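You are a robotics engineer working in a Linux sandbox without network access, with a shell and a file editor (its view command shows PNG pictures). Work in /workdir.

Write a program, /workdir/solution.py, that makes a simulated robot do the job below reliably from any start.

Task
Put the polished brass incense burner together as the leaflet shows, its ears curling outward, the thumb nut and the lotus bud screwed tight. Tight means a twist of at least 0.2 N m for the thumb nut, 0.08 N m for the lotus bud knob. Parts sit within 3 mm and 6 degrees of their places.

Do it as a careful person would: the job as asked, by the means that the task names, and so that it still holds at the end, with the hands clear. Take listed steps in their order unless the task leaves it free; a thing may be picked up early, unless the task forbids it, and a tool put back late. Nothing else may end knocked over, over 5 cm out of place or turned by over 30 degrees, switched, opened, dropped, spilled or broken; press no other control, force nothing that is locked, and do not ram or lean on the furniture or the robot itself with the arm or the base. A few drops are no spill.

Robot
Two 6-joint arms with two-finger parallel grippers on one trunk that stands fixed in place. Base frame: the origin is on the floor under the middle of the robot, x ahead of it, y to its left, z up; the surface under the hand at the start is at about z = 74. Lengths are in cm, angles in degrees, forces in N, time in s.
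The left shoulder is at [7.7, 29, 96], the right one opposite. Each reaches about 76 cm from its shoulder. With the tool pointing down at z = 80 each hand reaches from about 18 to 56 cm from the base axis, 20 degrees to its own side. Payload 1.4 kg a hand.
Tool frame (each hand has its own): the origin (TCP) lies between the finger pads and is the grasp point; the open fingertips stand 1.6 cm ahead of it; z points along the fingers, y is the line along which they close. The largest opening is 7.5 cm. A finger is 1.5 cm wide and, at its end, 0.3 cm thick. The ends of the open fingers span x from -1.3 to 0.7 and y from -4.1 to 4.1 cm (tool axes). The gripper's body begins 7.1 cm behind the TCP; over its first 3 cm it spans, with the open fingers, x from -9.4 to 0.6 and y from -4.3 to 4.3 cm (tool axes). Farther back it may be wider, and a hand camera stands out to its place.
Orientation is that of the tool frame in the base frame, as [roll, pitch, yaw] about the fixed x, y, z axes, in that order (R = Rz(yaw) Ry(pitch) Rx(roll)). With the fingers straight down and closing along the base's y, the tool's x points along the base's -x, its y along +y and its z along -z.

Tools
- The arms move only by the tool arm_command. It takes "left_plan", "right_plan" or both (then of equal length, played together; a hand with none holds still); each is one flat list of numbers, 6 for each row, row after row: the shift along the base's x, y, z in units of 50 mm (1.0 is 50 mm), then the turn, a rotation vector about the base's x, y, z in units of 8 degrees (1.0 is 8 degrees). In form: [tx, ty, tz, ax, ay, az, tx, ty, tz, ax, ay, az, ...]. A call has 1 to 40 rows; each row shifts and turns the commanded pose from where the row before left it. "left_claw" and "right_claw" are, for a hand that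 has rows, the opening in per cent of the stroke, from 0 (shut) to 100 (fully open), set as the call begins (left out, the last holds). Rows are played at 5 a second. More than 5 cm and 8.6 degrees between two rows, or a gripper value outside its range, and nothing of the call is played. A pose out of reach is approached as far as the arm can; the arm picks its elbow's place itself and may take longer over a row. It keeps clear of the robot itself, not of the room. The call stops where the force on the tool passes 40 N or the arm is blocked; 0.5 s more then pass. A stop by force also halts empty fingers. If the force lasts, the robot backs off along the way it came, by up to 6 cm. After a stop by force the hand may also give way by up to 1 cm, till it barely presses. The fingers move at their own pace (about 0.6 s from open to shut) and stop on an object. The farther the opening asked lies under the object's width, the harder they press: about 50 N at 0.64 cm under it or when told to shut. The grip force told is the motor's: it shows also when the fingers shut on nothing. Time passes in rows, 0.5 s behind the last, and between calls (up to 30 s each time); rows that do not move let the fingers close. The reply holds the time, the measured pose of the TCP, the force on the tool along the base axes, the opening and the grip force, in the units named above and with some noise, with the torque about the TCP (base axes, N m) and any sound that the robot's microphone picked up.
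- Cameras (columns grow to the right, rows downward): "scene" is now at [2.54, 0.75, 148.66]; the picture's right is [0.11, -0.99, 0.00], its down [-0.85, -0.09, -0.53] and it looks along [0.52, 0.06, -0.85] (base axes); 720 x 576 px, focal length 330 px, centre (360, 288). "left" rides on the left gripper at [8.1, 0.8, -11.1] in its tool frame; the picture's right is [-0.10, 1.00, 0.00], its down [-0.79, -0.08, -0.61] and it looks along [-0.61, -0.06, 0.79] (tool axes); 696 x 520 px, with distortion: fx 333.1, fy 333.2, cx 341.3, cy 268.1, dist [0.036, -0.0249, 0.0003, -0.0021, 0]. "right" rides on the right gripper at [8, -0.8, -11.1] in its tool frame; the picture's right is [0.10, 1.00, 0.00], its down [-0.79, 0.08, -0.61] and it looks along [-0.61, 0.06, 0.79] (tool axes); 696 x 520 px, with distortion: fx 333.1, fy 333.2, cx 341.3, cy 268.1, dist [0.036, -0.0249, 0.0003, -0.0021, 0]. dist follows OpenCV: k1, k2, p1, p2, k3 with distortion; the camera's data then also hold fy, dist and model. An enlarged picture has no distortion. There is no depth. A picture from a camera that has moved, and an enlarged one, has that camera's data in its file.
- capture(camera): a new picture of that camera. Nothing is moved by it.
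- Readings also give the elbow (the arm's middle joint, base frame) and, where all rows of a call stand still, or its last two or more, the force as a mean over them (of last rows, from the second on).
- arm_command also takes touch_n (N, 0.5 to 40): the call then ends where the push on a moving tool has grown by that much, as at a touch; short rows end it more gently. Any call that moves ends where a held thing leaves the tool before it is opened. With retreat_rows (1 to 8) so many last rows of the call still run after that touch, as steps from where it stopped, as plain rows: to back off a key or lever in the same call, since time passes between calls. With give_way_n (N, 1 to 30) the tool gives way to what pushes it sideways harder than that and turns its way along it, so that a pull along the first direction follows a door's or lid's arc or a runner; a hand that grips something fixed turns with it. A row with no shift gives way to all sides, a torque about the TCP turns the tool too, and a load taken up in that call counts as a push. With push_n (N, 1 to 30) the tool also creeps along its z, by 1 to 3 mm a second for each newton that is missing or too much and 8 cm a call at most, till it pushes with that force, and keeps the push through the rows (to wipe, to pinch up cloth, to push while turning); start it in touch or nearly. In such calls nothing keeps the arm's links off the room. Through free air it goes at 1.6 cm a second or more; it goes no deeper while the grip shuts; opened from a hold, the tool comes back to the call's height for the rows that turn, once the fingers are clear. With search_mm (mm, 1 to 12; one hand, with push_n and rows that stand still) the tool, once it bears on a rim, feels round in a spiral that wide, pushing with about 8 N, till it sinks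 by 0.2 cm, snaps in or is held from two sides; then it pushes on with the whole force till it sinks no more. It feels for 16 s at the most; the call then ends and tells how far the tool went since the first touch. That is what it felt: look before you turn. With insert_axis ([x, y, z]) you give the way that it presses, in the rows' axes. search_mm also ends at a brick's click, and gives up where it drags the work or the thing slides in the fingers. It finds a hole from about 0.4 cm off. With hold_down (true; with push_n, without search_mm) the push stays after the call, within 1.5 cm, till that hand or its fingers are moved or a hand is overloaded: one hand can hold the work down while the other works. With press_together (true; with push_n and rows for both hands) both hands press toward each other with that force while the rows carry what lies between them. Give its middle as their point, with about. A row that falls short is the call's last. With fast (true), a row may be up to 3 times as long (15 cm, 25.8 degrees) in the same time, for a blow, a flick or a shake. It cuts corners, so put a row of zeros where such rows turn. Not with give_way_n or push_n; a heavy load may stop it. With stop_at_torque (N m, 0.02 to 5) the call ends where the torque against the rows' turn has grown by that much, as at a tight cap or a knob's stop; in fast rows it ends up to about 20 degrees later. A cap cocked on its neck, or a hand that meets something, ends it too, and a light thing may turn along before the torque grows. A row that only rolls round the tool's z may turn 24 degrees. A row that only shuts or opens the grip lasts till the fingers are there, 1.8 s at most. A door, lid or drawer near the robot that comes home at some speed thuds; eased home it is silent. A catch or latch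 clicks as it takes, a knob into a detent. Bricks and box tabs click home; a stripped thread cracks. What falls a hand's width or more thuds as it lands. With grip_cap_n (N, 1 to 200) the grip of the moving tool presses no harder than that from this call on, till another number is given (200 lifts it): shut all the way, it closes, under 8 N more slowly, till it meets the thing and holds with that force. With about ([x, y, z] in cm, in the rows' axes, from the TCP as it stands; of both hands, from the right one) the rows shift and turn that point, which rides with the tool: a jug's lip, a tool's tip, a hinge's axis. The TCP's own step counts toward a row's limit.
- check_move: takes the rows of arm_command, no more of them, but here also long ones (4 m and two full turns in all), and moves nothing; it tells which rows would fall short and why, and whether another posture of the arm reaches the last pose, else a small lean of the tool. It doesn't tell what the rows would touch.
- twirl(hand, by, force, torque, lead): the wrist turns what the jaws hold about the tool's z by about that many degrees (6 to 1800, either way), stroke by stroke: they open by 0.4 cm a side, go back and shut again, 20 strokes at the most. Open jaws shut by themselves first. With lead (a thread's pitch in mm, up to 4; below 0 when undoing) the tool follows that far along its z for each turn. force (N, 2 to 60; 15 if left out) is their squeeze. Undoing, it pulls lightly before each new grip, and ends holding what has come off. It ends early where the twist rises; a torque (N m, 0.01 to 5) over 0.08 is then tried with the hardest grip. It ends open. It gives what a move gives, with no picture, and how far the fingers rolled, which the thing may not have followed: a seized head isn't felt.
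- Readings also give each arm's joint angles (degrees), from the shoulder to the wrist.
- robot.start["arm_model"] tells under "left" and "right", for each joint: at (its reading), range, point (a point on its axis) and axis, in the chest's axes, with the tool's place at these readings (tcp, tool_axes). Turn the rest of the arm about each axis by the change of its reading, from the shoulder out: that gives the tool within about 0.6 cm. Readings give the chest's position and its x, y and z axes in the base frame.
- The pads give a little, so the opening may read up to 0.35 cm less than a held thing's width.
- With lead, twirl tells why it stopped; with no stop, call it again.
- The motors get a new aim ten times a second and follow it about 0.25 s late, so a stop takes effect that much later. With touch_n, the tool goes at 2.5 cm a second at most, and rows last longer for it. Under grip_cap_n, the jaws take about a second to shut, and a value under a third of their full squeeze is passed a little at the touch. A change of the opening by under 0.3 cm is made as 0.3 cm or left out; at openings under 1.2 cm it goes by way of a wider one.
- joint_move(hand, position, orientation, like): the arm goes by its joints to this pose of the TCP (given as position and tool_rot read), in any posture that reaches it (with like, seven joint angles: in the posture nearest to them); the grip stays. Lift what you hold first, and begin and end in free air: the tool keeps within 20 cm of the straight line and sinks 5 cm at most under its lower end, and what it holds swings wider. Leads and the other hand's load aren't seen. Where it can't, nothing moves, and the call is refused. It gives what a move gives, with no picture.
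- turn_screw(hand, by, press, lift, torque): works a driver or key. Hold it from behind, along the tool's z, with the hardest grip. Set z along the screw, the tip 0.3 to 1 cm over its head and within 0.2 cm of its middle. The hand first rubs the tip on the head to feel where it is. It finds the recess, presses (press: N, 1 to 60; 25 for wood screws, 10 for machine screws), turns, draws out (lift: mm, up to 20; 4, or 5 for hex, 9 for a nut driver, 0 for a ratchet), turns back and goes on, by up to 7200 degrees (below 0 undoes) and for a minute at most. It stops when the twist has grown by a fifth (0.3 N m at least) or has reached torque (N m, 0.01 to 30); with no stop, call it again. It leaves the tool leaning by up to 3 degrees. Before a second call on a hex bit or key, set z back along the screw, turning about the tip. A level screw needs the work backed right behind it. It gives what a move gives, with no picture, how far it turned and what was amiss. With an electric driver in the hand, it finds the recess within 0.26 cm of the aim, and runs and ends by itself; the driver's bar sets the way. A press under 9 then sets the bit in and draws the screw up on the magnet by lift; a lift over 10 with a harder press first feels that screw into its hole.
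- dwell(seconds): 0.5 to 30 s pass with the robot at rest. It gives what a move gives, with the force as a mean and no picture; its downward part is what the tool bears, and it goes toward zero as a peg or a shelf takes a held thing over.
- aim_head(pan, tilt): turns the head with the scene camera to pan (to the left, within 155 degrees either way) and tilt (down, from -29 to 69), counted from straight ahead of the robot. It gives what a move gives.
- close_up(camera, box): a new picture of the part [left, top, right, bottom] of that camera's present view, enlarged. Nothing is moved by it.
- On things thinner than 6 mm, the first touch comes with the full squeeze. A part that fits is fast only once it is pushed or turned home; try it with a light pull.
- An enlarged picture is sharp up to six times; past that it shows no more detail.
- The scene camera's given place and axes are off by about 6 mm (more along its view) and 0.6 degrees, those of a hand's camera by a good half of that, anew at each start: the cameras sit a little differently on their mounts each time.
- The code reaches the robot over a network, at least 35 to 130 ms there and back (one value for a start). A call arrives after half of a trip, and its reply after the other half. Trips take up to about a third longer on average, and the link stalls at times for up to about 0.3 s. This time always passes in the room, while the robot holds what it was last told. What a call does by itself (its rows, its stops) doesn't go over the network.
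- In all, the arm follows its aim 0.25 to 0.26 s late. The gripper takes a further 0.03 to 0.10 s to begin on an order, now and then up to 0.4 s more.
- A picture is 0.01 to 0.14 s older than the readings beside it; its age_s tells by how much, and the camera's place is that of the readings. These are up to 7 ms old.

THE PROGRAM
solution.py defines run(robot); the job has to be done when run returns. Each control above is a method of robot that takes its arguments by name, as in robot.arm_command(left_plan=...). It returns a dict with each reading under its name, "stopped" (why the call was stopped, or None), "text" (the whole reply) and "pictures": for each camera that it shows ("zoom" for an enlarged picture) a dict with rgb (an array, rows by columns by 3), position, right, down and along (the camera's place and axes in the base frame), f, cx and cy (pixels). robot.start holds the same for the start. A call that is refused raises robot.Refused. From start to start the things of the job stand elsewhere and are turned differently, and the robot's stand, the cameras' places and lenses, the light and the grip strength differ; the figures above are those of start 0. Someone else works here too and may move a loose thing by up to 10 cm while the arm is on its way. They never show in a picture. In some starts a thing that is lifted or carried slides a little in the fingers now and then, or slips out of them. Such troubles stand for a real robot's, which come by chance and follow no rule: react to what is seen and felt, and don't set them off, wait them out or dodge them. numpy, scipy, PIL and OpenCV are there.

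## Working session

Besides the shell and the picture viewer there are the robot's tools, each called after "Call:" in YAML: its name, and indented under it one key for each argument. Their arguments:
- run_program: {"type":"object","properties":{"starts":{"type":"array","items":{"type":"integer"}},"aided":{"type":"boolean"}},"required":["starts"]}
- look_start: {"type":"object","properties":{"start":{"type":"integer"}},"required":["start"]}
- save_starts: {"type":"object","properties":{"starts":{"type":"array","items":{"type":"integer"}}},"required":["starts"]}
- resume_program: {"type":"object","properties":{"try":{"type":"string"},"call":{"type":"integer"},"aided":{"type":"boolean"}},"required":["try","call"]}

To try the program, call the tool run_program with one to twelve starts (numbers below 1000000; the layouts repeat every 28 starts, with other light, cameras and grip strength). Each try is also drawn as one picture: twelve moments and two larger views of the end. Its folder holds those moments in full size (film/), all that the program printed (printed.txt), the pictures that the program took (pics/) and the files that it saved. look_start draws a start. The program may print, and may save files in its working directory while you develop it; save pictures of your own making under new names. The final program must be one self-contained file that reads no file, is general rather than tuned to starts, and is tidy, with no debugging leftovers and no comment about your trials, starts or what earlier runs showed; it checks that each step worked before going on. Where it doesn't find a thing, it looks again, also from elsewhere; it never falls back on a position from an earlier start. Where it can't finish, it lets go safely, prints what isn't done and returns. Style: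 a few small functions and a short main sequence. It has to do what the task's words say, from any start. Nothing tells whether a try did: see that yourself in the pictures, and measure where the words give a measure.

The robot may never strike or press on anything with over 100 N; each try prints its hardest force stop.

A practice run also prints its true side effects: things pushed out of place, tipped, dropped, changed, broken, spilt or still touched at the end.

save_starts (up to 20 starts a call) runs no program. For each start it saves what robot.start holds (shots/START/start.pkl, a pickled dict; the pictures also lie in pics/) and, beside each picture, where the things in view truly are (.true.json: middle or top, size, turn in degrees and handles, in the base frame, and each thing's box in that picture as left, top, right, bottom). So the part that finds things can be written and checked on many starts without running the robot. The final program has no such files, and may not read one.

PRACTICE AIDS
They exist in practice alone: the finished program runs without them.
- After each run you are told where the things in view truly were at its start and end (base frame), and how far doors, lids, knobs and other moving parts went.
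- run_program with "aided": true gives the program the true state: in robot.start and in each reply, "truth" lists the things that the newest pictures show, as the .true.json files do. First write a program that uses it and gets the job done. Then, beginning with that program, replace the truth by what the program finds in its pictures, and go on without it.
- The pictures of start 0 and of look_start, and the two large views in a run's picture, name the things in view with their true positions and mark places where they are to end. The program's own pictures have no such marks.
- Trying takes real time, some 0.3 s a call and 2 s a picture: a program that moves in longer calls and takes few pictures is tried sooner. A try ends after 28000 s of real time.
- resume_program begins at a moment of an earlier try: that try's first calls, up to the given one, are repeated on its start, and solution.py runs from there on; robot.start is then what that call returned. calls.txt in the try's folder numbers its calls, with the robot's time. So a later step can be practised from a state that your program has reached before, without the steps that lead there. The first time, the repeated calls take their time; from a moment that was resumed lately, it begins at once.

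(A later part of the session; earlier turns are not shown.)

```bash
cd /workdir && cat src/e_job.py; cat src/x_dbg.py; cat /tmp/m.py; cat /tmp/t.py; cat tools/build.py tools/dv.py
```

```text
# The job

WORK = np.array([27.5, -5, TABLE])  # both hands can stand upright over the finished burner here


def aimed(place, yaw, lean=0):
    """The tool pointing down at a place, leaning forward along the yaw."""
    return pose(place, turn(Z, yaw) @ turn(Y, -lean) @ DOWN)


def backed(T, distance):
    return T @ pose(-distance * Z)


def clearance(tree, points, T):
    return tree.query(apply(T, points), distance_upper_bound=4)[0].clip(0, 4).min()


class Job:
    def __init__(self, robot):
        self.robot, self.parts = robot, burner()
        self.hands = [Hand(robot, side) for side in ("left", "right")]
        self.built, self.holders, self.spots = [], [], []

    def other(self, hand):
        return self.hands[hand is self.hands[0]]

    def around(self, *but):
        return [body for body in self.parts + self.holders if body.T is not None and body not in but]

    def obstacles(self, hand, *but):
        other = self.other(hand)
        return cKDTree(np.concatenate([apply(other.pose(), other.cloud(other.gap)), *[b.cloud() for b in self.around(*but)]]))

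    def travel(self, hand, goal):
        """Goes to the goal by the joints, in an arch high enough to clear what stands on the table."""
        tree, points = self.obstacles(hand, hand.held), hand.cloud(hand.gap)
        t = np.linspace(0, 1, 21)
        share = np.clip(1.3 * t - 0.15, 0, 1)[:, None]
        level = [hand.tool(q) for q in (1 - share) * hand.angles(hand.pose()) + share * hand.angles(goal)]
        enough = min(2.5, 0.8 * clearance(tree, points, level[0]), 0.8 * clearance(tree, points, goal))
        paths = []
        for height in (0, 3, 6, 9, 12, 16):
            arch = [raised(T, height * min(1, 5 * s, 5 - 5 * s)) for T, s in zip(level, t)]
            arch = [hand.tool(np.clip(hand.angles(T), *LIMITS)) for T in arch[1:-1]] + [goal]
            paths.append((min(enough, *[clearance(tree, points, T) for T in arch]) - height / 1000, arch))
        dbg('travel', hand.side, goal[:3, 3], np.degrees(hand.joints(goal)).round(), [round(p[0], 1) for p in paths], level=2)  # dbg
        hand.move(max(paths, key=lambda path: path[0])[1], 2.5 if hand.held else 4)

    def park(self, hand):
        side = np.sign(hand.base[1])
        T = aimed([26, 44 * side, 98], 30 * side)
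        if norm(difference(hand.pose(), T)[:3]) > 6:
            self.travel(hand, T)

    def watch(self, hand):
        """Puts the hand beside the burner, its camera looking across at it."""
        side = np.sign(hand.base[1])
        T = aimed(self.parts[0].T[:3, 3] + [4, 22 * side, 21], -100 * side, 45)
        if norm(difference(hand.pose(), T)[:3]) > 2.5:
            hand.grip(7.5)
            self.travel(hand, T)

    def survey(self):
        """Finds the loose parts from the head."""
        for hand in self.hands:
            self.park(hand)
        self.robot.aim_head(pan=0, tilt=58)
        whole = View(self.robot.capture(camera="scene")["pictures"]["scene"])
        (left, top), (right, _) = whole.pixels(np.array([(80, 72, TABLE), (45, -50, TABLE)])).astype(int)
        half = (right - left) // 2
        halves = [self.robot.close_up(camera="scene", box=[int(v) for v in (u, top, u + half, top + 0.8 * half)])["pictures"]["zoom"]
                  for u in (left, left + half)]
        view = View({**halves[0], "rgb": np.hstack([picture["rgb"] for picture in halves])})
        find_all(view, [part for part in self.parts if part not in self.built], self.built)
        hue, saturation, _ = cv2.split(cv2.cvtColor(view.rgb, cv2.COLOR_RGB2HSV))
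        bare = cv2.erode(np.uint8((hue > 75) & (hue < 200) & (saturation > 0.1)), np.ones((9, 9), np.uint8))
        ring = 3 * np.array([turn(Z, angle) @ X for angle in ROUND] + [0 * X])
        self.spots = [p for p in np.mgrid[26:48:3, -51:52:3, TABLE:TABLE + 1].reshape(3, -1).T
                      if bare[tuple(np.clip(view.pixels(p + ring), 0, view.size - 1).astype(int).T[::-1])].all()]
        dbg_view('survey', [view], self.around())  # dbg
        dbg('survey', len(self.spots), [(p.name[:6], None if p.T is None else p.middle().round().tolist()) for p in self.parts], level=2)  # dbg

    def register(self, view, bodies, others, radius):
        """Finds the view's true pose from bodies whose places are known. Gives the share of their edges seen."""
        start, tries = view.T, []
        for depth in (-0.6, -0.3, 0, 0.3, 0.6):
            view.T = pose(depth * radius * start[:3, 2]) @ start
            score, shift = best_shift(view, bodies, [view.fingers, *others], radius)
            tries.append((score, pose(-shift) @ view.T))
        view.T = max(tries, key=lambda t: t[0])[1]
        return max(fit([view], bodies, {view: doubt(1, 1, 3, 3)}, [view.fingers, *others], (20, 12, 6, 3)))

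    def look(self, hand, part, radius=3.5):
        """Finds a standing part, and with it the hand's own true pose, in the hand's picture."""
        view = hand.picture(part.cloud(), radius)
        others = [body for body in self.around(part) if norm(body.middle() - part.middle()) < 14]
        self.register(view, [part], others, radius)
        if part.name in ("stem", "bowl"):
            part.T = likeliest(view, part, spun(part.T, range(-20, 21, 4)), [view.fingers], 0.1)[0]
        tilt = 0.2 if part.name == "plinth" else 5
        shown, = fit([view], [part], {view: doubt(1, 1, 2, 2), part: doubt(0.2, 0.2, tilt, 5)}, [view.fingers, *others], (10, 6, 4, 2.5))
        dbg_view('look ' + part.name, [view], [part], others)  # dbg
        if shown < 0.5:
            raise Trouble(f"the {part.name} is not where it was")
        before = hand.pose()  # dbg
        hand.learn(view)
        dbg('look', part.name, round(shown, 2), 'jump', dd(before, hand.pose()), 'err', hand.error[:3], np.degrees(hand.error[3:]).round(1))  # dbg

    def opening(self, part):
        return part.width + 2.2

    def best_grasp(self, hand, part, goals, hover, upright=False):
        """The grasp and goal with the most room, both where the part is and at the goal. Gives (merit, grasp, goal)."""
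        grasps = part.grasps[part.grasps[:, 2, 2] < -0.999] if upright else part.grasps
        merit = np.minimum(hand.ease(part.T @ grasps), hand.ease(backed(part.T @ grasps, 5)))
        merit[np.abs((part.T @ grasps)[:, 2, 1]) > (0.5 if "ear" in part.name else 0.3)] = -1
        grasps, merit = grasps[merit > 0], merit[merit > 0]
        if len(grasps) == 0 or len(goals) == 0:
            return -1, None, None
        tree, points = self.obstacles(hand, part), hand.cloud(self.opening(part))
        far = points[points[:, 2] < -0.5]
        merit = np.minimum(merit, [clearance(tree, points, T) / 1.5 for T in part.T @ grasps])
        ends = np.array(goals)[:, None] @ grasps
        flat = ends.reshape(-1, 4, 4)
        merit = np.minimum(merit, np.minimum(hand.ease(flat), hand.ease(raised(flat, hover))).reshape(ends.shape[:2]))
        effort = np.abs(hand.joints(part.T @ grasps) - hand.aim).sum(1) + 2 * (grasps[:, 2, 2] + 1) + np.abs(hand.joints(flat)[:, 4:]).sum(1).reshape(merit.shape) / 2
        best = (-1, None, None)
        for k in np.argsort(-(np.minimum(merit, 1.2) - 0.1 * effort), axis=None)[:300]:
            i, j = np.unravel_index(k, merit.shape)
            worth = min(merit[i, j], 1.2, clearance(tree, far, ends[i, j]))
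            if worth > 0 and (best[1] is None or worth - 0.1 * effort[i, j] > top):
                best, top = (worth, grasps[j], goals[i]), worth - 0.1 * effort[i, j]
        return best

    def seats(self, part):
        taken = [p.T[:3, 3] for p in self.built if p.shape.size == part.shape.size]
        return [T for T in part.base.T @ part.seats if all(norm(T[:3, 3] - p) > 3 for p in taken)]

    def lay_downs(self, hand, part, rank):
        """Poses on bare table from which the part, resting so, is handy for the next grasp."""
        tree, poses = cKDTree(np.concatenate([body.cloud() for body in self.around(part)])), []
        for spot in self.spots:
            out = (spot - hand.base) * [1, 1, 0]
            if tree.query(spot)[0] > 7 and (26 < norm(out) < 35 if rank == 0 else 35 < norm(out) < 41):
                rests = spun(resting(part.shape, UP, ANY)[0], range(0, 360, 30)) if rank == 0 else part.rests[rank][1]
                poses += [pose(spot) @ T for T in rests if rank == 0 or T[:3, 2] @ unit(out) < -0.93]
        return poses

    def plan(self, hand, part):
        """The next grasp, where it takes the part, and whether that is its seat."""
        if part is self.parts[0]:
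            return *self.best_grasp(hand, part, spun(pose(WORK), (90, 270)), 0)[1:], True
        options = [(self.best_grasp(hand, part, self.seats(part), part.entry + 2, bool(part.thread)), True)]
        for rank in range(min(2, len(part.rests))):
            if options[-1][0][0] < 0.4 and "ear" not in part.name:
                options.append((self.best_grasp(hand, part, self.lay_downs(hand, part, rank), 3), False))
        (merit, grasp, goal), seated = max(options, key=lambda option: option[0][0])
        dbg('plan', part.name, [round(o[0][0], 2) for o in options], None if grasp is None else (np.degrees(hand.joints(part.T @ grasp)).round(), np.degrees(hand.joints(goal @ grasp)).round(), goal[:3, 3]))  # dbg
        if grasp is None:
            raise Trouble(f"the {part.name} can't be reached")
        return grasp, goal, seated

    def pick(self, hand, part):
        """Grips the part. Gives where it is to go and whether that is its seat."""
        hand.grip(self.opening(part))
        grasp, goal, seated = self.plan(hand, part)
        for _ in range(4):
            self.travel(hand, backed(part.T @ grasp, 5.5))
            self.look(hand, part)
            grasp, goal, seated = self.plan(hand, part)
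            off = difference(hand.pose(), backed(part.T @ grasp, 5.5))
            if norm(off[:3]) < 2.5 and norm(off[3:]) < 0.25:
                break
        hand.reach(backed(part.T @ grasp, 2.5), 0.4)
        self.look(hand, part, 1.2)
        hand.reach(part.T @ grasp, 0.2)
        hand.grip(0)
        dbg('grip', part.name, hand.gap, dd(part.T @ grasp, hand.pose()))  # dbg
        if not -0.45 < hand.gap - part.width < 0.4:
            raise Trouble(f"the grip missed the {part.name}")
        if part.mesh is EAR_IN_HOLDER:
            self.holders.append(Body(Mesh(HOLDER), part.T))
        hand.held, hand.grasp, hand.load, part.mesh = part, grasp, part.weight, part.shape
        hand.empty_droop = hand.droop.copy()
        return goal, seated

    def lift(self, hand, height):
        hand.move(hand.line(raised(hand.pose(), height)), 1)
        dbg('lift', hand.gap, np.degrees(hand.droop - hand.empty_droop))  # dbg

    def release(self, hand):
        part, T = hand.held, hand.pose()
        part.T, hand.load, hand.droop = T @ inv(hand.grasp), 0.0, hand.empty_droop
        hand.move([T], free=False)
        hand.grip(self.opening(part) - 1)
        hand.held = None
        hand.move(hand.line(backed(hand.pose(), 5.5)), 1.5)

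    def put_down(self, hand, goal):
        """Sets the held part down on the table."""
        part = hand.held
        self.travel(hand, raised(goal @ hand.grasp, 3))
        hand.load = -1.5
        hand.move(hand.line(raised(goal @ hand.grasp, -0.8)), 0.6, free=False)
        dbg('put down', dd(goal @ hand.grasp, hand.pose()))  # dbg
        self.release(hand)
        part.T = pose(np.r_[part.T[:2, 3] - goal[:2, 3], 0]) @ goal
        self.look(hand, part, 2)

    def bring_plinth(self):
        """Slides the plinth to where both hands reach over it, bearing most of its weight."""
        hand, plinth = self.hands[0], self.parts[0]
        goal, _ = self.pick(hand, plinth)
        for T in (pose([WORK[0], *plinth.T[1:3, 3]], plinth.T[:3, :3]), goal):
            for _ in range(2):
                hand.move(hand.line(T @ hand.grasp), 1.2, free=False)
            dbg('drag', dd(T @ hand.grasp, hand.pose()))  # dbg
        self.release(hand)
        plinth.T = pose([*plinth.T[:2, 3], TABLE], turn(Z, np.degrees(np.arctan2(plinth.T[1, 0], plinth.T[0, 0]))))
        self.look(hand, plinth)
        self.built.append(plinth)

    def observe(self, hand, radius):
        """Finds the held part and the burner in the pictures of both hands."""
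        part, helper = hand.held, self.other(hand)
        part.T = hand.pose() @ inv(hand.grasp)
        points = np.concatenate([part.cloud(), part.base.cloud()])
        own, side = hand.picture(points, radius), helper.picture(np.concatenate([points, self.parts[0].cloud()]), radius)
        part.T = likeliest(own, part, [part.T], [own.fingers], 1)[0]
        first, = fit([own], [part], {part: doubt(0.3, 0.3, 4, 4)}, [own.fingers], (14, 8, 4))
        hand.grasp = inv(part.T) @ own.fingers.T
        a = self.register(own, self.built, [part], radius)
        part.T = own.fingers.T @ inv(hand.grasp)
        b = self.register(side, self.built, [part, own.fingers], radius)
        loose = {own: doubt(1, 1, 3, 3), side: doubt(1, 1, 3, 3), part: doubt(0.3, 0.3, 3, 3),
                 **{body: doubt(0.03, 0.05, 0.3, 2) for body in self.built[1:]}}
        shown = fit([own, side], [part, *self.built], loose, [own.fingers, side.fingers], (12, 6, 4, 2.5))
        dbg_view('observe ' + part.name, [own, side], [part, *self.built], [own.fingers])  # dbg
        before = hand.pose()  # dbg
        hand.learn(own)
        helper.learn(side)
        hand.grasp = inv(part.T) @ hand.pose()
        dbg('observe', np.round([first, a, b], 2), np.round(shown, 2), 'jump', dd(before, hand.pose()))  # dbg

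    def align(self, hand, seat):
        """Brings the held part just over its seat. Gives the seat."""
        part = hand.held
        self.travel(hand, raised(seat, part.entry + 2.5) @ hand.grasp)
        for radius in (3.5, 1.2, 0.8, 0.8):
            self.observe(hand, radius)
            seat = min(self.seats(part), key=lambda T: norm(difference(T, seat)))
            miss = difference(part.T, raised(seat, part.entry + 0.8))
            dbg('   miss', miss[:3], np.degrees(miss[3:]))  # dbg
            if norm(miss[:2]) < 0.2 and abs(miss[2]) < 0.5 and norm(miss[3:]) < 0.03:
                break
            hand.reach(raised(seat, part.entry + 0.8) @ hand.grasp, 0.15)
        hand.reach(raised(seat, part.entry + 0.6) @ hand.grasp, 0.08)
        return seat

    def lower(self, hand, seat, depth):
        """Lets the held part down till it is depth cm over its seat, wiggling it where it catches."""
        stuck, part = 0, hand.held
        above = (hand.pose() @ inv(hand.grasp) - seat)[2, 3]
        while above > depth + 0.12 and stuck < 4:
            T = raised(seat, max(above - 1.0, depth - 0.5))
            down = hand.paced(hand.line(T @ hand.grasp), 0.15)
            wiggle = [hand.aim_for(nudged(T, stuck * min(1, (29 - k) / 6) * np.r_[0.25 * np.cos(0.8 * k), 0.25 * np.sin(0.8 * k), 0, 0, 0, 0.035 * np.sin(0.5 * k)]) @ hand.grasp)
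                      for k in range(30 if stuck else 4)]
            aims = np.array([*down, *wiggle])
            hand.play([*(aims + 1.3 * (-1) ** np.arange(len(aims))[:, None] * hand.shake(aims[-1])), aims[-1]])
            before, above = above, (hand.pose() @ inv(hand.grasp) - seat)[2, 3]
            dbg('   lower', stuck, dd(seat, hand.pose() @ inv(hand.grasp)), hand.gap)  # dbg
            stuck = stuck + 1 if before - above < 0.3 else 0
        return above

    def install(self, part):
        hand = self.hands[int(part.T[1, 3] < 8)]
        self.watch(self.other(hand))
        for _ in range(5):
            goal, seated = self.pick(hand, part)
            self.lift(hand, 4)
            if seated:
                break
            self.put_down(hand, goal)
        seat = self.align(hand, goal)
        self.lower(hand, seat, part.entry if part.thread else 0)
        if part.thread:
            self.screw(hand, seat)
        else:
            self.observe(hand, 0.8)  # dbg
            dbg('   seated', dd(seat, part.T))  # dbg
            self.release(hand)
        self.built.append(part)


import time as _time, pickle as _pickle
np.set_printoptions(suppress=True, linewidth=220, precision=2)
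_N = [0]; _LOG = open('log.txt', 'w'); _T0 = _time.time(); _CALLS = [0]
def dd(A, B):
    d = difference(A, B); return np.r_[d[:3], np.degrees(d[3:])]
def dbg(*a, level=1):
    print(f'[{_CALLS[0]} {_time.time()-_T0:.0f}s]', *a, file=_LOG, flush=True) if level == 1 else print('      .', *a, file=_LOG, flush=True)
def dbg_reply(hand):
    r = hand.reply
    odd = [k for k in r if not k.startswith(('left_', 'right_', 'chest', 'head')) and k not in ('stopped', 'text', 'time_s', 'truth', 'pictures')]
    if odd or r['stopped']: dbg('REPLY', r['stopped'], [(k, r[k]) for k in odd])
def dbg_view(tag, views, bodies, others=()):
    ims = []
    for view in views:
        im = view.rgb.astype(np.uint8); o = [*bodies, *others] + ([view.fingers] if hasattr(view, 'fingers') else [])
        for b in bodies:
            P, D = visible(view, b, o, 400)
            if len(P) < 1: continue
            for p, _, oo, ss in zip(*nearest_edges(view, b, P, D, 2.5)):
                cv2.circle(im, tuple(np.round(p * 16).astype(int).tolist()), 14, (0, 255, 255) if abs(oo) < 1.5 and ss > .3 else (255, 0, 255), -1, cv2.LINE_AA, 4)
        ims.append(im[::-1, ::-1] if hasattr(view, 'fingers') else im)
    _N[0] += 1; name = f"d{_N[0]:03d}_{tag.replace(' ', '_')}"
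    h = min(len(i) for i in ims); cv2.imwrite(name + '.jpg', np.hstack([i[:h] for i in ims])[..., ::-1], [1, 88])
    _pickle.dump(dict(call=_CALLS[0], views=[(v.T, v.read, v.f, v.centre, v.call, (v.fingers.T, v.gap) if hasattr(v, 'fingers') else None) for v in views], bodies=[(getattr(b, 'name', ''), b.T) for b in bodies]), open(name + '.pkl', 'wb'))
class _Counted:
    def __init__(s, r): s._r = r
    def __getattr__(s, k):
        f = getattr(s._r, k)
        if k in ('start', 'Refused'): return f
        def g(**a):
            _CALLS[0] += 1; return f(**a)
        return g
_vi = View.__init__
def _view_init(s, p): _vi(s, p); s.call = _CALLS[0]
View.__init__ = _view_init
_fi = Fingers.__init__
def _f_init(s, view, hand): _fi(s, view, hand); view.gap = hand.gap
Fingers.__init__ = _f_init
def checkpoint(job, name):
    st = dict(call=_CALLS[0], built=[p.name for p in job.built], parts=[(p.T, p.mesh is EAR_IN_HOLDER) for p in job.parts], holders=[b.T for b in job.holders], spots=job.spots,
              hands=[{k: (v.name if isinstance(v, Part) else v) for k, v in h.__dict__.items() if k not in ('robot', 'reply', 'lens')} for h in job.hands],
              lens=[{k: (v if k != 'rgb' else v.shape) for k, v in h.lens.items()} for h in job.hands])
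    _pickle.dump(st, open(f'ck_{name}.pkl', 'wb')); dbg('CHECKPOINT', name, 'call', _CALLS[0])
def restore(robot, st):
    job = Job.__new__(Job); job.robot, job.parts = robot, burner(); by = {p.name: p for p in job.parts}; _CALLS[0] = st['call']
    for p, (T, h) in zip(job.parts, st['parts']):
        p.T = T; p.mesh = EAR_IN_HOLDER if h else p.shape
    job.built = [by[n] for n in st['built']]; job.holders = [Body(Mesh(HOLDER), T) for T in st['holders']]; job.spots = st['spots']; job.hands = []
    for d, lens in zip(st['hands'], st['lens']):
        h = Hand.__new__(Hand); h.__dict__.update(d); h.robot = robot; h.lens = {**lens, 'rgb': np.zeros(lens['rgb'])}; h.held = by.get(h.held); job.hands.append(h)
    return job
def run(robot):
    robot=_Counted(robot)
    try:
        if STATE: job=restore(robot,STATE)
        else:
            job=Job(robot); job.survey()
            for h in job.hands: h.calibrate()
            checkpoint(job,'survey')
        if not job.built: job.bring_plinth(); checkpoint(job,'plinth')
        for p in job.parts[1:3]:
            if p not in job.built: job.install(p); checkpoint(job,p.name.replace(' ','_'))
    except Trouble as t: dbg('TROUBLE',t); print(t)
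import sys; sys.argv=sys.argv[:1]
exec(open('/workdir/tools/tfind.py').read().split('ims=[]')[0])
def dbg(*a,level=1): print(*a)
class R: pass
for n in range(12):
    r=R(); r.start=pickle.load(open(f'/workdir/shots/{n}/start.pkl','rb')); job=Job(r)
    for h in job.hands: h.read=aimed([26,44*np.sign(h.base[1]),98],30*np.sign(h.base[1])); h.aim=h.angles(h.read)
    f=f'/tmp/parts{n}.pkl'
    if not os.path.exists(f):
        find_all(View(mosaic(pickle.load(open(f'/workdir/runs/009_start{n}/log.pkl','rb')))),job.parts,[]); pickle.dump([p.T for p in job.parts],open(f,'wb'))
    for p,T in zip(job.parts,pickle.load(open(f,'rb'))): p.T=T; p.mesh=p.rests[0][0]
    job.spots=[p for p in np.mgrid[26:48:3, -48:49:3, TABLE:TABLE + 1].reshape(3, -1).T if p[0]<38 or p[1]<-39]
    print('---',n)
    for p in job.parts:
        h=job.hands[int(p.T[1,3]<8 and p.name!='plinth')]
        for k in range(5):
            try: g,goal,s=job.plan(h,p)
            except Trouble as t: print(t); break
            p.T=goal
            if s: break
        p.mesh=p.shape; job.built.append(p)
    if n==0:
      for h in job.hands:
        side=np.sign(h.base[1]); T=aimed(WORK + [4, 22 * side, 21], -100 * side, 45); print(np.degrees(h.angles(T)),h.ease(T),(T@h.mount)[:3,3],apply(inv(T@h.mount),WORK+[0,0,10]))
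"""build.py final | dev MAIN.py [checkpoint.pkl]"""
import sys,glob,base64
src=''.join(open(f).read() for f in sorted(glob.glob('/workdir/src/[a-w]_*.py')))
if sys.argv[1]=='final':
    src=''.join(l for l in src.splitlines(True) if not l.rstrip().endswith('# dbg'))
else:
    src+=open('/workdir/src/x_dbg.py').read()
    if len(sys.argv)>3:
        import pickle; print('resume at call',pickle.load(open(sys.argv[3],'rb'))['call'])
        src+=f"import base64\nSTATE=_pickle.loads(base64.b64decode({base64.b64encode(open(sys.argv[3],'rb').read())!r}))\n"
    else: src+='STATE=None\n'
    src+=open(sys.argv[2]).read()
compile(src,'solution.py','exec'); open('/workdir/solution.py','w').write(src)
import json,pickle,glob,os,sys,time
from PIL import Image
for _f in sorted(glob.glob('/workdir/src/[a-w]_*.py')):
    exec(compile(open(_f).read(),_f,'exec'))
np.set_printoptions(suppress=True,linewidth=200,precision=2)
def readpose(r,s): return pose(r[s+'_position'],Rot.from_euler('xyz',r[s+'_tool_rot'],degrees=True).as_matrix())
def dd(A,B):
    d=difference(A,B); return np.r_[d[:3],np.degrees(d[3:])]
def load(path):
    path=path.replace('.png',''); p=json.load(open(path+'.json')); p['rgb']=np.array(Image.open(path+'.png').convert('RGB'))
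    v=View(p); v.name=path; return v
def draw(view,bodies,blockers=(),sc=1,flip=False):
    im=cv2.resize(view.rgb.astype(np.uint8),None,fx=sc,fy=sc,interpolation=cv2.INTER_CUBIC)
    for b in bodies:
        P,D=visible(view,b,[*bodies,*blockers],500)[:2]
        if len(P)<1: continue
        uv,n,o,s=nearest_edges(view,b,P,D,2.5)
        for p,oo,ss in zip(uv,o,s):
            cv2.circle(im,tuple(np.round(((p+.5)*sc-.5)*16).astype(int)),14,(0,255,255) if abs(oo)<1.5 and ss>.3 else (255,0,255),-1,cv2.LINE_AA,4)
    return np.ascontiguousarray(im[::-1,::-1]) if flip else im
def mont(ims,cols,out='/workdir/v/a.png',sc=1):
    h=max(i.shape[0] for i in ims);w=max(i.shape[1] for i in ims)
    M=np.zeros((h*((len(ims)+cols-1)//cols),w*cols,3),np.uint8)
    for k,i in enumerate(ims): M[k//cols*h:k//cols*h+i.shape[0],k%cols*w:k%cols*w+i.shape[1]]=i
    if sc!=1: M=cv2.resize(M,None,fx=sc,fy=sc,interpolation=cv2.INTER_AREA)
    Image.fromarray(M).save(out)
def at(x,y,z,yaw=0): return pose([x,y,z],turn(Z,yaw))
```

```bash
cd /workdir && export OMP_NUM_THREADS=1 && cat tools/tfind.py && sed -i 's/^def dbg(\*a,level=1): print(\*a)/import builtins; builtins.dbg=lambda *a,level=1: print(*a)/' /tmp/t.py && time python3 /tmp/t.py 2>&1 | cut -c1-220
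```

```text
import sys; sys.path.insert(0,'/workdir/tools')
from dv import *
def mosaic(log):
    ps=[r['pictures']['zoom'] for r in log[1:4]]; f=ps[1]['f']
    c=np.array([min(-p['cx']*f/p['f'] for p in ps),min(-p['cy']*f/p['f'] for p in ps)]); M=np.zeros((600,1500,3),np.uint8)
    for p in ps:
        k=f/p['f']; A=np.array([[k,0,-(p['cx']-.5)*k-c[0]-.5],[0,k,-(p['cy']-.5)*k-c[1]-.5]])
        cv2.warpAffine(p['rgb'],A,(1500,600),M,cv2.INTER_CUBIC,cv2.BORDER_TRANSPARENT)
    return {**ps[1],'rgb':M,'cx':-c[0],'cy':-c[1]}
ims=[]
for n in map(int,sys.argv[1:]):
    log=pickle.load(open(f'/workdir/runs/009_start{n}/log.pkl','rb')); v=View(mosaic(log)); parts=burner(); t=time.time()
    find_all(v,parts,[]); s=f'{n} {time.time()-t:.0f}s '
    for p in parts:
        if p.T is None: s+=f'| {p.name} NONE {np.round(p.dbg[:2],2)} '; continue
        m=apply(p.T,p.shape.middle); tr=min([t for t in log[0]['truth'] if p.name.split()[-1] in t['name']],key=lambda t:norm(m-t['centre']))
        yaw=np.degrees(np.arctan2(p.T[1,0],p.T[0,0])); tilt=np.degrees(np.arccos(p.T[2,2]))
        s+=f"| {p.name.split()[-1][:3]} {p.dbg[0]:.2f} d{norm(m-tr['centre']):.1f} t{tilt:.0f}/{tr['tilt']:.0f}"+(f" y{(yaw-tr['yaw']+90)%180-90:.0f} " if p.name in('plinth','stem','bowl') or 'ear' in p.name else ' ')
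    print(s,flush=True); ims.append(draw(v,[p for p in parts if p.T is not None])[:420,100:1400])
mont(ims[:4],1,f'/workdir/v/find{sys.argv[1]}.png')
--- 0
plan stem [1.2] (array([ 15.,  20., 113.,  37.,   1., -34.]), array([-54.,  45.,  70.,  66.,   0., -54.]), array([27.5, -5. , 76. ]))
plan bowl [1.2] (array([19., 50., 56., 54.,  2.,  4.]), array([-52.,  32.,  75.,  57.,  12.,  36.]), array([27.5, -5. , 80. ]))
plan thumb nut [np.float64(0.34), 1.2] (array([ 8., 47., 71., 47.,  1.,  3.]), array([-32.,  27., 108.,  30.,  -0.,  -2.]), array([ 35., -48.,  74.]))
plan thumb nut [np.float64(0.34), 1.2] (array([-32.,  39.,  89.,  53.,   0.,  -2.]), array([-30.,  32., 101.,  47.,   0.,   0.]), array([ 32., -45.,  74.]))
plan thumb nut [np.float64(0.34), 1.2] (array([-30.,  40.,  89.,  61.,  -0.,   0.]), array([-30.,  40.,  89.,  61.,  -0.,   0.]), array([ 32., -45.,  74.]))
plan thumb nut [np.float64(0.34), 1.2] (array([-30.,  40.,  89.,  61.,  -0.,   0.]), array([-30.,  40.,  89.,  61.,  -0.,   0.]), array([ 32., -45.,  74.]))
plan thumb nut [np.float64(0.34), 1.2] (array([-30.,  40.,  89.,  61.,  -0.,   0.]), array([-30.,  40.,  89.,  61.,  -0.,   0.]), array([ 32., -45.,  74.]))
plan first ear [np.float64(1.19)] (array([16., 62., 39., 64., 21.,  9.]), array([ 49.,  11., 101.,  69.,  28.,  46.]), array([ 27.5 , -11.75,  82.72]))
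plan second ear [1.2] (array([ 15.,  59.,  46.,  52., -10.,  22.]), array([ 54.,  11., 104.,  38.,   5.,  56.]), array([27.5 ,  1.75, 82.72]))
plan lid [1.2] (array([26., 36., 85., 45., -1., -3.]), array([49., 10., 95., 60.,  1.,  4.]), array([27.5, -5. , 85.9]))
plan lotus bud [-1, 1.2] (array([-4., 47., 87.,  3., -0., -0.]), array([  3.,  59.,  75.,  82., -20.,  26.]), array([ 32., -21.,  74.]))
plan lotus bud [np.float64(1.04)] (array([ 24.,  27., 111.,  42.,   0., -36.]), array([ 55.,  19.,  79.,  82.,   0., -50.]), array([27.5 , -5.  , 90.63]))
[ -9.43   1.57 100.11  78.89  45.    90.8 ] 1.8425100509759005 [34.52 30.06 97.09] [ 0.73 -8.49 37.11]
[ -11.56    7.48   94.73   97.96  -41.12 -119.19] -0.2659161194717848 [ 34.68 -40.24  97.16] [-0.6  -8.47 37.34]
--- 1
plan stem [1.2] (array([ 4., 34., 92., 54.,  0., -0.]), array([-64.,  44.,  70.,  65.,   0.,  56.]), array([27.5, -5. , 76. ]))
plan bowl [1.2] (array([ 22.,  50.,  56.,  61.,  -5., -22.]), array([-55.,  41.,  59.,  73.,  14.,  64.]), array([27.5, -5. , 80. ]))
plan thumb nut [np.float64(0.34), 1.2] (array([13., 49., 69., 49., -2., -9.]), array([-32.,  27., 108.,  30.,  -0.,  -2.]), array([ 35., -48.,  74.]))
plan thumb nut [np.float64(0.34), 1.2] (array([-32.,  39.,  89.,  52.,   0.,  -2.]), array([-30.,  32., 101.,  47.,   0.,   0.]), array([ 32., -45.,  74.]))
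plan thumb nut [np.float64(0.34), 1.2] (array([-30.,  40.,  89.,  61.,  -0.,   0.]), array([ 0., 39., 92., 59., -0.,  0.]), array([ 35., -30.,  74.]))
plan thumb nut [np.float64(0.34), 1.2] (array([ 0., 43., 86., 66., -0.,  0.]), array([ 0., 43., 86., 66., -0.,  0.]), array([ 35., -30.,  74.]))
plan thumb nut [np.float64(0.34), 1.2] (array([ 0., 43., 86., 66., -0.,  0.]), array([ 0., 43., 86., 66., -0.,  0.]), array([ 35., -30.,  74.]))
plan first ear [1.2] (array([20., 60., 42., 52., -7., 26.]), array([ 54.,  11., 104.,  38.,   5.,  56.]), array([27.5 ,  1.75, 82.72]))
plan second ear [np.float64(1.05)] (array([21., 59., 46., 56., 24., 12.]), array([ 52.,   9., 105.,  65.,  32.,  47.]), array([ 27.5 , -11.75,  82.72]))
plan lid [1.2] (array([31., 42., 76., 43.,  0.,  1.]), array([ 50.,   5., 101.,  54.,   2.,   4.]), array([27.5, -5. , 85.9]))
plan lotus bud [-1, -1, -1] None
the lotus bud can't be reached
--- 2
plan stem [1.2] (array([ -7.,  17., 118.,  31.,   2.,  43.]), array([-60.,  44.,  71.,  61.,   1.,  15.]), array([27.5, -5. , 76. ]))
plan bowl [1.2] (array([ 7., 50., 55., 60.,  3.,  9.]), array([-55.,  23.,  87.,  61., -12., -54.]), array([27.5, -5. , 80. ]))
plan thumb nut [-1, -1, -1] None
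the thumb nut can't be reached
plan first ear [1.2] (array([16., 57., 50., 49., -9., 23.]), array([ 54.,  11., 104.,  38.,   5.,  56.]), array([27.5 ,  1.75, 82.72]))
plan second ear [np.float64(1.2)] (array([17., 60., 42., 62., 22.,  9.]), array([ 49.,  11., 101.,  69.,  28.,  46.]), array([ 27.5 , -11.75,  82.72]))
plan lid [1.2] (array([24., 44., 72., 50., -0.,  1.]), array([49., 10., 95., 60.,  1.,  4.]), array([27.5, -5. , 85.9]))
plan lotus bud [-1, -1, -1] None
the lotus bud can't be reached
--- 3
plan stem [1.2] (array([23., 43., 75., 47., -0.,  4.]), array([-58.,  36.,  84.,  47.,   8.,  31.]), array([27.5, -5. , 76. ]))
plan bowl [1.2] (array([18., 57., 43., 60.,  0.,  1.]), array([-59.,  22.,  89.,  63., -19., -73.]), array([27.5, -5. , 80. ]))
plan thumb nut [np.float64(0.34), 1.2] (array([20., 51., 64., 50., -0., -4.]), array([-21.,  28., 107.,  30.,  -1.,  -5.]), array([ 38., -42.,  74.]))
plan thumb nut [np.float64(0.34), 1.2] (array([-20.,  39.,  89.,  53.,   0.,  -5.]), array([ 17.,  32., 100.,  47.,   0.,   2.]), array([ 35., -21.,  74.]))
plan thumb nut [np.float64(0.34), 1.2] (array([17., 41., 88., 61., -0.,  2.]), array([17., 41., 88., 61., -0.,  2.]), array([ 35., -21.,  74.]))
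plan thumb nut [np.float64(0.34), 1.2] (array([17., 41., 88., 61., -0.,  2.]), array([17., 41., 88., 61., -0.,  2.]), array([ 35., -21.,  74.]))
plan thumb nut [np.float64(0.34), 1.2] (array([17., 41., 88., 61., -0.,  2.]), array([17., 41., 88., 61., -0.,  2.]), array([ 35., -21.,  74.]))
plan first ear [np.float64(0.91)] (array([29., 63., 39., 56., 27., 17.]), array([ 54.,   6., 109.,  61.,  35.,  47.]), array([ 27.5 , -11.75,  82.72]))
plan second ear [1.2] (array([28., 63., 39., 46., -1., 34.]), array([ 56.,   9., 107.,  34.,  10.,  58.]), array([27.5 ,  1.75, 82.72]))
plan lid [1.2] (array([35., 53., 56., 51., -4., -8.]), array([ 50.,   5., 101.,  53.,   2.,   4.]), array([27.5, -5. , 85.9]))
plan lotus bud [-1, np.float64(0.62)] (array([ 32.,  32., 115.,  -7.,   5., -18.]), array([-21.,  64.,  68.,  90., -17.,  18.]), array([ 32., -33.,  74.]))
plan lotus bud [1.2] (array([-14.,  24., 116.,  40.,   0.,  46.]), array([ 57.,  12.,  88.,  80.,   0., -93.]), array([27.5 , -5.  , 90.63]))
--- 4
plan stem [1.2] (array([15., 36., 87., 52.,  0.,  7.]), array([-59.,  44.,  71.,  61.,   1.,  15.]), array([27.5, -5. , 76. ]))
plan bowl [1.2] (array([14., 51., 52., 61., -0.,  1.]), array([-57.,  23.,  87.,  65., -14., -71.]), array([27.5, -5. , 80. ]))
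plan thumb nut [np.float64(0.34), 1.2] (array([15., 48., 70., 48., -2., -5.]), array([-32.,  28., 108.,  30.,  -0.,  -2.]), array([ 35., -48.,  74.]))
plan thumb nut [np.float64(0.34), 1.2] (array([-32.,  39.,  89.,  52.,   0.,  -2.]), array([-30.,  32., 101.,  47.,   0.,   0.]), array([ 32., -45.,  74.]))
plan thumb nut [np.float64(0.34), 1.2] (array([-30.,  41.,  89.,  61.,  -0.,   0.]), array([ 0., 39., 92., 59., -0.,  0.]), array([ 35., -30.,  74.]))
plan thumb nut [np.float64(0.34), 1.2] (array([ 0., 43., 86., 66., -0.,  0.]), array([ 0., 43., 86., 66., -0.,  0.]), array([ 35., -30.,  74.]))
plan thumb nut [np.float64(0.34), 1.2] (array([ 0., 43., 86., 66., -0.,  0.]), array([ 0., 43., 86., 66., -0.,  0.]), array([ 35., -30.,  74.]))
plan first ear [np.float64(1.05)] (array([23., 61., 41., 62., 25., 19.]), array([ 52.,   9., 105.,  65.,  32.,  47.]), array([ 27.5 , -11.75,  82.72]))
plan second ear [1.2] (array([23., 57., 50., 44., -3., 33.]), array([ 56.,   9., 107.,  34.,  10.,  58.]), array([27.5 ,  1.75, 82.72]))
plan lid [1.2] (array([30., 43., 73., 50., -0.,  2.]), array([49., 10., 95., 60.,  1.,  4.]), array([27.5, -5. , 85.9]))
plan lotus bud [-1, np.float64(0.12), 1.2] (array([14., 40., 88., 49.,  3., 47.]), array([-29.,  43.,  83.,  51.,   0.,   1.]), array([ 39.72, -48.99,  75.08]))
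plan lotus bud [-1, 1.2] (array([-29.,  26., 131., -19.,   1.,   1.]), array([-58.,  58.,  76.,  81., -20.,  25.]), array([ 26., -48.,  74.]))
plan lotus bud [np.float64(1.2)] (array([-35.,  25., 115.,  40.,   0., -50.]), array([42., 13., 87., 80.,  0., 87.]), array([27.5 , -5.  , 90.63]))
--- 5
plan stem [1.2] (array([ 10.,  26., 105.,  43.,  -0.,   1.]), array([-59.,  44.,  71.,  61.,   1.,  15.]), array([27.5, -5. , 76. ]))
plan bowl [1.2] (array([ 5., 51., 52., 61.,  2.,  8.]), array([-55.,  23.,  87.,  61., -12., -54.]), array([27.5, -5. , 80. ]))
plan thumb nut [np.float64(0.33), 1.2] (array([12., 39., 92., 14.,  6., 10.]), array([-32.,  19., 130.,  -4.,  -1.,  -2.]), array([ 35., -48.,  74.]))
plan thumb nut [np.float64(0.34), 1.2] (array([-32.,  39.,  89.,  53.,   0.,  -2.]), array([-30.,  32., 101.,  47.,   0.,   0.]), array([ 32., -45.,  74.]))
plan thumb nut [np.float64(0.34), 1.2] (array([-30.,  40.,  89.,  61.,  -0.,   0.]), array([ 0., 39., 92., 59., -0.,  0.]), array([ 35., -30.,  74.]))
plan thumb nut [np.float64(0.34), 1.2] (array([ 0., 43., 86., 66., -0.,  0.]), array([ 0., 43., 86., 66., -0.,  0.]), array([ 35., -30.,  74.]))
plan thumb nut [np.float64(0.34), 1.2] (array([ 0., 43., 86., 66., -0.,  0.]), array([ 0., 43., 86., 66., -0.,  0.]), array([ 35., -30.,  74.]))
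plan first ear [1.2] (array([16., 56., 50., 49., -9., 25.]), array([ 54.,  11., 104.,  38.,   5.,  56.]), array([27.5 ,  1.75, 82.72]))
plan second ear [np.float64(1.2)] (array([16., 60., 42., 64., 22., 13.]), array([ 49.,  11., 101.,  69.,  28.,  46.]), array([ 27.5 , -11.75,  82.72]))
plan lid [1.2] (array([29., 37., 84., 45., -1., -3.]), array([49., 10., 95., 60.,  1.,  4.]), array([27.5, -5. , 85.9]))
plan lotus bud [-1, np.float64(0.61)] (array([ 16.,  29., 123., -13.,   2., -20.]), array([-16.,  64.,  69.,  88.,  22., -23.]), array([ 29., -45.,  74.]))
plan lotus bud [1.2] (array([-39.,  27., 111.,  42.,   0.,  36.]), array([ 57.,  12.,  88.,  80.,   0., -93.]), array([27.5 , -5.  , 90.63]))
--- 6
plan stem [1.2] (array([-11.,  37.,  86.,  54.,   0.,   1.]), array([-62.,  41.,  74.,  62.,   4.,  58.]), array([27.5, -5. , 76. ]))
plan bowl [1.2] (array([ 3., 53., 50., 51.,  0.,  2.]), array([-51.,  29.,  81.,  51.,  16.,  37.]), array([27.5, -5. , 80. ]))
plan thumb nut [np.float64(0.34), 1.2] (array([-4., 45., 75., 45.,  0.,  3.]), array([-21.,  28., 108.,  30.,  -1.,  -5.]), array([ 38., -42.,  74.]))
plan thumb nut [np.float64(0.34), 1.2] (array([-20.,  39.,  89.,  53.,   0.,  -5.]), array([-17.,  32., 100.,  47.,   0.,  -2.]), array([ 35., -39.,  74.]))
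plan thumb nut [np.float64(0.34), 1.2] (array([-17.,  41.,  88.,  61.,   0.,  -2.]), array([-17.,  41.,  88.,  61.,   0.,  -2.]), array([ 35., -39.,  74.]))
plan thumb nut [np.float64(0.34), 1.2] (array([-17.,  41.,  88.,  61.,   0.,  -2.]), array([-17.,  41.,  88.,  61.,   0.,  -2.]), array([ 35., -39.,  74.]))
plan thumb nut [np.float64(0.34), 1.2] (array([-17.,  41.,  88.,  61.,   0.,  -2.]), array([-17.,  41.,  88.,  61.,   0.,  -2.]), array([ 35., -39.,  74.]))
plan first ear [1.2] (array([  5.,  58.,  46.,  60., -15.,  11.]), array([ 52.,  13., 100.,  42.,  -0.,  54.]), array([27.5 ,  1.75, 82.72]))
plan second ear [1.2] (array([ 6., 59., 43., 64., 17., -0.]), array([47., 14., 98., 73., 24., 46.]), array([ 27.5 , -11.75,  82.72]))
plan lid [1.2] (array([11., 37., 83., 55., -1., -1.]), array([49., 19., 84., 72.,  0.,  4.]), array([27.5, -5. , 85.9]))
plan lotus bud [-1, np.float64(1.0)] (array([ 12.,  59.,  69.,  63.,  38., -48.]), array([-27.,  22., 139., -24.,  13.,  13.]), array([ 35., -48.,  74.]))
plan lotus bud [1.2] (array([-32.,  39.,  89.,  52.,   0.,  -2.]), array([ 57.,  12.,  88.,  80.,   0., -93.]), array([27.5 , -5.  , 90.63]))
--- 7
plan stem [1.2] (array([19., 39., 82., 55., -1., -5.]), array([-60.,  43.,  71.,  61.,   2.,  29.]), array([27.5, -5. , 76. ]))
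plan bowl [1.2] (array([ 15.,  59.,  41.,  49., -14.,  -6.]), array([-46.,  13., 115.,   5.,  22.,  20.]), array([27.5, -5. , 80. ]))
plan thumb nut [np.float64(0.34), 1.2] (array([15., 47., 74., 37., -4., -8.]), array([-32.,  22., 119.,  14.,  -1.,  -2.]), array([ 35., -48.,  74.]))
plan thumb nut [np.float64(0.34), 1.2] (array([-32.,  39.,  89.,  53.,   0.,  -2.]), array([-30.,  32., 101.,  47.,   0.,   0.]), array([ 32., -45.,  74.]))
plan thumb nut [np.float64(0.34), 1.2] (array([-30.,  40.,  89.,  61.,  -0.,   0.]), array([-0., 39., 92., 59.,  0., -0.]), array([ 35., -30.,  74.]))
plan thumb nut [np.float64(0.34), 1.2] (array([-0., 43., 86., 66.,  0., -0.]), array([-0., 43., 86., 66.,  0., -0.]), array([ 35., -30.,  74.]))
plan thumb nut [np.float64(0.34), 1.2] (array([-0., 43., 86., 66.,  0., -0.]), array([-0., 43., 86., 66.,  0., -0.]), array([ 35., -30.,  74.]))
plan first ear [1.2] (array([22., 59., 46., 46., -5., 29.]), array([ 56.,   9., 107.,  34.,  10.,  58.]), array([27.5 ,  1.75, 82.72]))
plan second ear [np.float64(1.03)] (array([22., 63., 36., 63., 24., 14.]), array([ 52.,   9., 105.,  65.,  32.,  47.]), array([ 27.5 , -11.75,  82.72]))
plan lid [1.2] (array([30., 47., 67., 47., -1.,  0.]), array([ 50.,   5., 101.,  54.,   2.,   4.]), array([27.5, -5. , 85.9]))
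plan lotus bud [-1, -1, -1] None
the lotus bud can't be reached
--- 8
plan stem [1.2] (array([ 4., 34., 91., 49., -0.,  5.]), array([-60.,  43.,  71.,  61.,   2.,  29.]), array([27.5, -5. , 76. ]))
plan bowl [1.2] (array([10., 46., 65., 48., -2.,  0.]), array([-52.,  32.,  75.,  57.,  12.,  36.]), array([27.5, -5. , 80. ]))
plan thumb nut [np.float64(0.34), 1.2] (array([ 0., 42., 81., 48., -1., -0.]), array([-32.,  31., 102.,  38.,  -0.,  -2.]), array([ 35., -48.,  74.]))
plan thumb nut [np.float64(0.34), 1.2] (array([-32.,  39.,  89.,  52.,   0.,  -2.]), array([-30.,  32., 101.,  47.,   0.,   0.]), array([ 32., -45.,  74.]))
plan thumb nut [np.float64(0.34), 1.2] (array([-30.,  40.,  89.,  61.,  -0.,   0.]), array([ 0., 39., 92., 59., -0.,  0.]), array([ 35., -30.,  74.]))
plan thumb nut [np.float64(0.34), 1.2] (array([ 0., 43., 86., 66., -0.,  0.]), array([ 0., 43., 86., 66., -0.,  0.]), array([ 35., -30.,  74.]))
plan thumb nut [np.float64(0.34), 1.2] (array([ 0., 43., 86., 66., -0.,  0.]), array([ 0., 43., 86., 66., -0.,  0.]), array([ 35., -30.,  74.]))
plan first ear [1.2] (array([ 10.,  61.,  41.,  57., -13.,  16.]), array([ 54.,  11., 104.,  38.,   5.,  56.]), array([27.5 ,  1.75, 82.72]))
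plan second ear [np.float64(1.08)] (array([10., 63., 37., 63., 17.,  1.]), array([ 49.,  11., 101.,  69.,  28.,  46.]), array([ 27.5 , -11.75,  82.72]))
plan lid [1.2] (array([23., 34., 86., 49.,  1., -3.]), array([49., 14., 90., 66.,  1.,  4.]), array([27.5, -5. , 85.9]))
plan lotus bud [-1, -1, -1] None
the lotus bud can't be reached
--- 9
plan stem [1.2] (array([ 4., 40., 81., 59., -0.,  0.]), array([-64.,  42.,  74.,  64.,   0.,  71.]), array([27.5, -5. , 76. ]))
plan bowl [1.2] (array([-8., 55., 48., 57.,  1.,  3.]), array([-64.,  35.,  70.,  62., -15., -48.]), array([27.5, -5. , 80. ]))
plan thumb nut [np.float64(0.34), 1.2] (array([11., 49., 68., 48., -0., -3.]), array([-21.,  28., 108.,  30.,  -1.,  -5.]), array([ 38., -42.,  74.]))
plan thumb nut [np.float64(0.34), 1.2] (array([-20.,  39.,  89.,  53.,   0.,  -5.]), array([-17.,  32., 100.,  47.,   0.,  -2.]), array([ 35., -39.,  74.]))
plan thumb nut [np.float64(0.34), 1.2] (array([-17.,  41.,  88.,  61.,   0.,  -2.]), array([-17.,  41.,  88.,  61.,   0.,  -2.]), array([ 35., -39.,  74.]))
plan thumb nut [np.float64(0.34), 1.2] (array([-17.,  41.,  88.,  61.,   0.,  -2.]), array([-17.,  41.,  88.,  61.,   0.,  -2.]), array([ 35., -39.,  74.]))
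plan thumb nut [np.float64(0.34), 1.2] (array([-17.,  41.,  88.,  61.,   0.,  -2.]), array([-17.,  41.,  88.,  61.,   0.,  -2.]), array([ 35., -39.,  74.]))
plan first ear [np.float64(1.18)] (array([17., 62., 38., 64., 22., 10.]), array([ 49.,  11., 101.,  69.,  28.,  46.]), array([ 27.5 , -11.75,  82.72]))
plan second ear [1.2] (array([17., 59., 46., 50., -9., 23.]), array([ 54.,  11., 104.,  38.,   5.,  56.]), array([27.5 ,  1.75, 82.72]))
plan lid [1.2] (array([27., 37., 85., 44., -0.,  0.]), array([49., 10., 95., 60.,  1.,  4.]), array([27.5, -5. , 85.9]))
plan lotus bud [-1, 1.2] (array([24., 44., 91.,  5., 20., 23.]), array([-58.,  58.,  76.,  81., -20.,  25.]), array([ 26., -48.,  74.]))
plan lotus bud [1.2] (array([-35.,  25., 115.,  40.,   0., -50.]), array([ 57.,  12.,  88.,  80.,   0., -93.]), array([27.5 , -5.  , 90.63]))
--- 10
plan stem [1.2] (array([12., 33., 92., 50., -0.,  2.]), array([-59.,  44.,  70.,  61.,   0.,   1.]), array([27.5, -5. , 76. ]))
plan bowl [1.2] (array([12., 52., 51., 62.,  1.,  3.]), array([-57.,  23.,  87.,  65., -14., -71.]), array([27.5, -5. , 80. ]))
plan thumb nut [np.float64(0.34), 1.2] (array([12., 47., 73., 40., -0.,  2.]), array([-21.,  25., 113.,  22.,  -2.,  -6.]), array([ 38., -42.,  74.]))
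plan thumb nut [np.float64(0.34), 1.2] (array([-20.,  39.,  89.,  53.,   0.,  -5.]), array([ 17.,  32., 100.,  48.,   0.,   2.]), array([ 35., -21.,  74.]))
plan thumb nut [np.float64(0.34), 1.2] (array([17., 41., 88., 61., -0.,  2.]), array([17., 41., 88., 61., -0.,  2.]), array([ 35., -21.,  74.]))
plan thumb nut [np.float64(0.34), 1.2] (array([17., 41., 88., 61., -0.,  2.]), array([17., 41., 88., 61., -0.,  2.]), array([ 35., -21.,  74.]))
plan thumb nut [np.float64(0.34), 1.2] (array([17., 41., 88., 61., -0.,  2.]), array([17., 41., 88., 61., -0.,  2.]), array([ 35., -21.,  74.]))
plan first ear [np.float64(1.05)] (array([23., 60., 43., 58., 23., 13.]), array([ 52.,   9., 105.,  65.,  32.,  47.]), array([ 27.5 , -11.75,  82.72]))
plan second ear [1.2] (array([23., 57., 49., 45., -5., 29.]), array([ 56.,   9., 107.,  34.,  10.,  58.]), array([27.5 ,  1.75, 82.72]))
plan lid [1.2] (array([ 38.,  44.,  71.,  58.,   2., -15.]), array([49., 24., 78., 78.,  0.,  4.]), array([27.5, -5. , 85.9]))
plan lotus bud [-1, 1.2] (array([  0.,  41.,  94.,  35., -43., -53.]), array([-16.,  57.,  78.,  81., -18.,  23.]), array([ 32., -30.,  74.]))
plan lotus bud [1.2] (array([ -8.,  23., 117.,  39.,   0.,  52.]), array([ 57.,  12.,  88.,  80.,   0., -93.]), array([27.5 , -5.  , 90.63]))
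--- 11
plan stem [1.2] (array([ 6., 36., 87., 52., -0.,  3.]), array([-56.,  43.,  72.,  61.,  -3., -41.]), array([27.5, -5. , 76. ]))
plan bowl [1.2] (array([ 7., 51., 52., 61.,  1.,  2.]), array([-55.,  23.,  87.,  61., -12., -54.]), array([27.5, -5. , 80. ]))
plan thumb nut [np.float64(0.34), 1.2] (array([-0., 49., 68., 48., -3., -8.]), array([-21.,  28., 108.,  30.,  -1.,  -5.]), array([ 38., -42.,  74.]))
plan thumb nut [np.float64(0.34), 1.2] (array([-20.,  39.,  89.,  53.,   0.,  -5.]), array([ 17.,  32., 100.,  47.,   0.,   2.]), array([ 35., -21.,  74.]))
plan thumb nut [np.float64(0.34), 1.2] (array([17., 41., 88., 61., -0.,  2.]), array([17., 41., 88., 61., -0.,  2.]), array([ 35., -21.,  74.]))
plan thumb nut [np.float64(0.34), 1.2] (array([17., 41., 88., 61., -0.,  2.]), array([17., 41., 88., 61., -0.,  2.]), array([ 35., -21.,  74.]))
plan thumb nut [np.float64(0.34), 1.2] (array([17., 41., 88., 61., -0.,  2.]), array([17., 41., 88., 61., -0.,  2.]), array([ 35., -21.,  74.]))
plan first ear [np.float64(1.19)] (array([11., 57., 48., 57., 19.,  3.]), array([ 49.,  11., 101.,  69.,  28.,  46.]), array([ 27.5 , -11.75,  82.72]))
plan second ear [1.2] (array([ 11.,  56.,  50.,  50., -12.,  18.]), array([ 54.,  11., 104.,  38.,   5.,  56.]), array([27.5 ,  1.75, 82.72]))
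plan lid [1.2] (array([ 19.,  41.,  77.,  48.,  -3., -10.]), array([49., 10., 95., 60.,  1.,  4.]), array([27.5, -5. , 85.9]))
plan lotus bud [-1, np.float64(0.94)] (array([ 15.,  29., 125., -15.,  20.,  21.]), array([  6.,  60.,  73.,  85.,  15., -19.]), array([ 32., -33.,  74.]))
plan lotus bud [1.2] (array([-14.,  24., 116.,  40.,   0.,  46.]), array([ 57.,  12.,  88.,  80.,   0., -93.]), array([27.5 , -5.  , 90.63]))
real	6m8.120s
user	6m3.733s
sys	0m4.398s
```

View /workdir/start0/pics/000_scene.png

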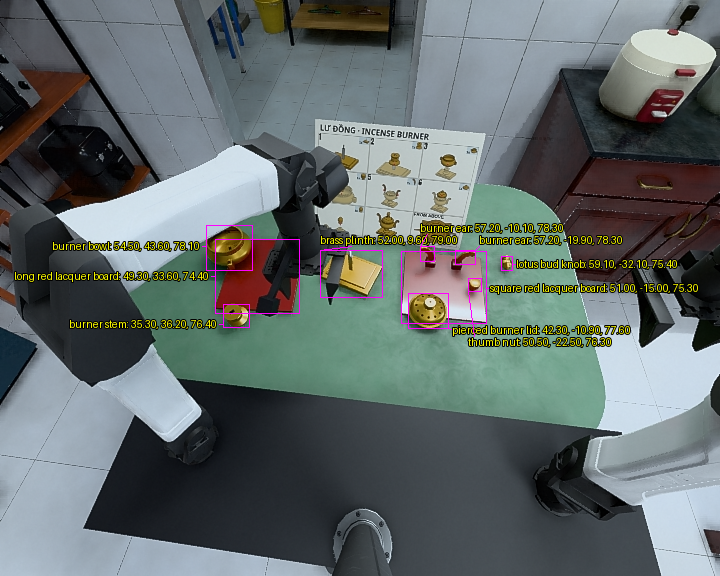

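```bash
cd /workdir && python3 tools/build.py dev /tmp/m.py && cp /tmp/m.py tools/main_dev.py
```

```text
(no output)
```

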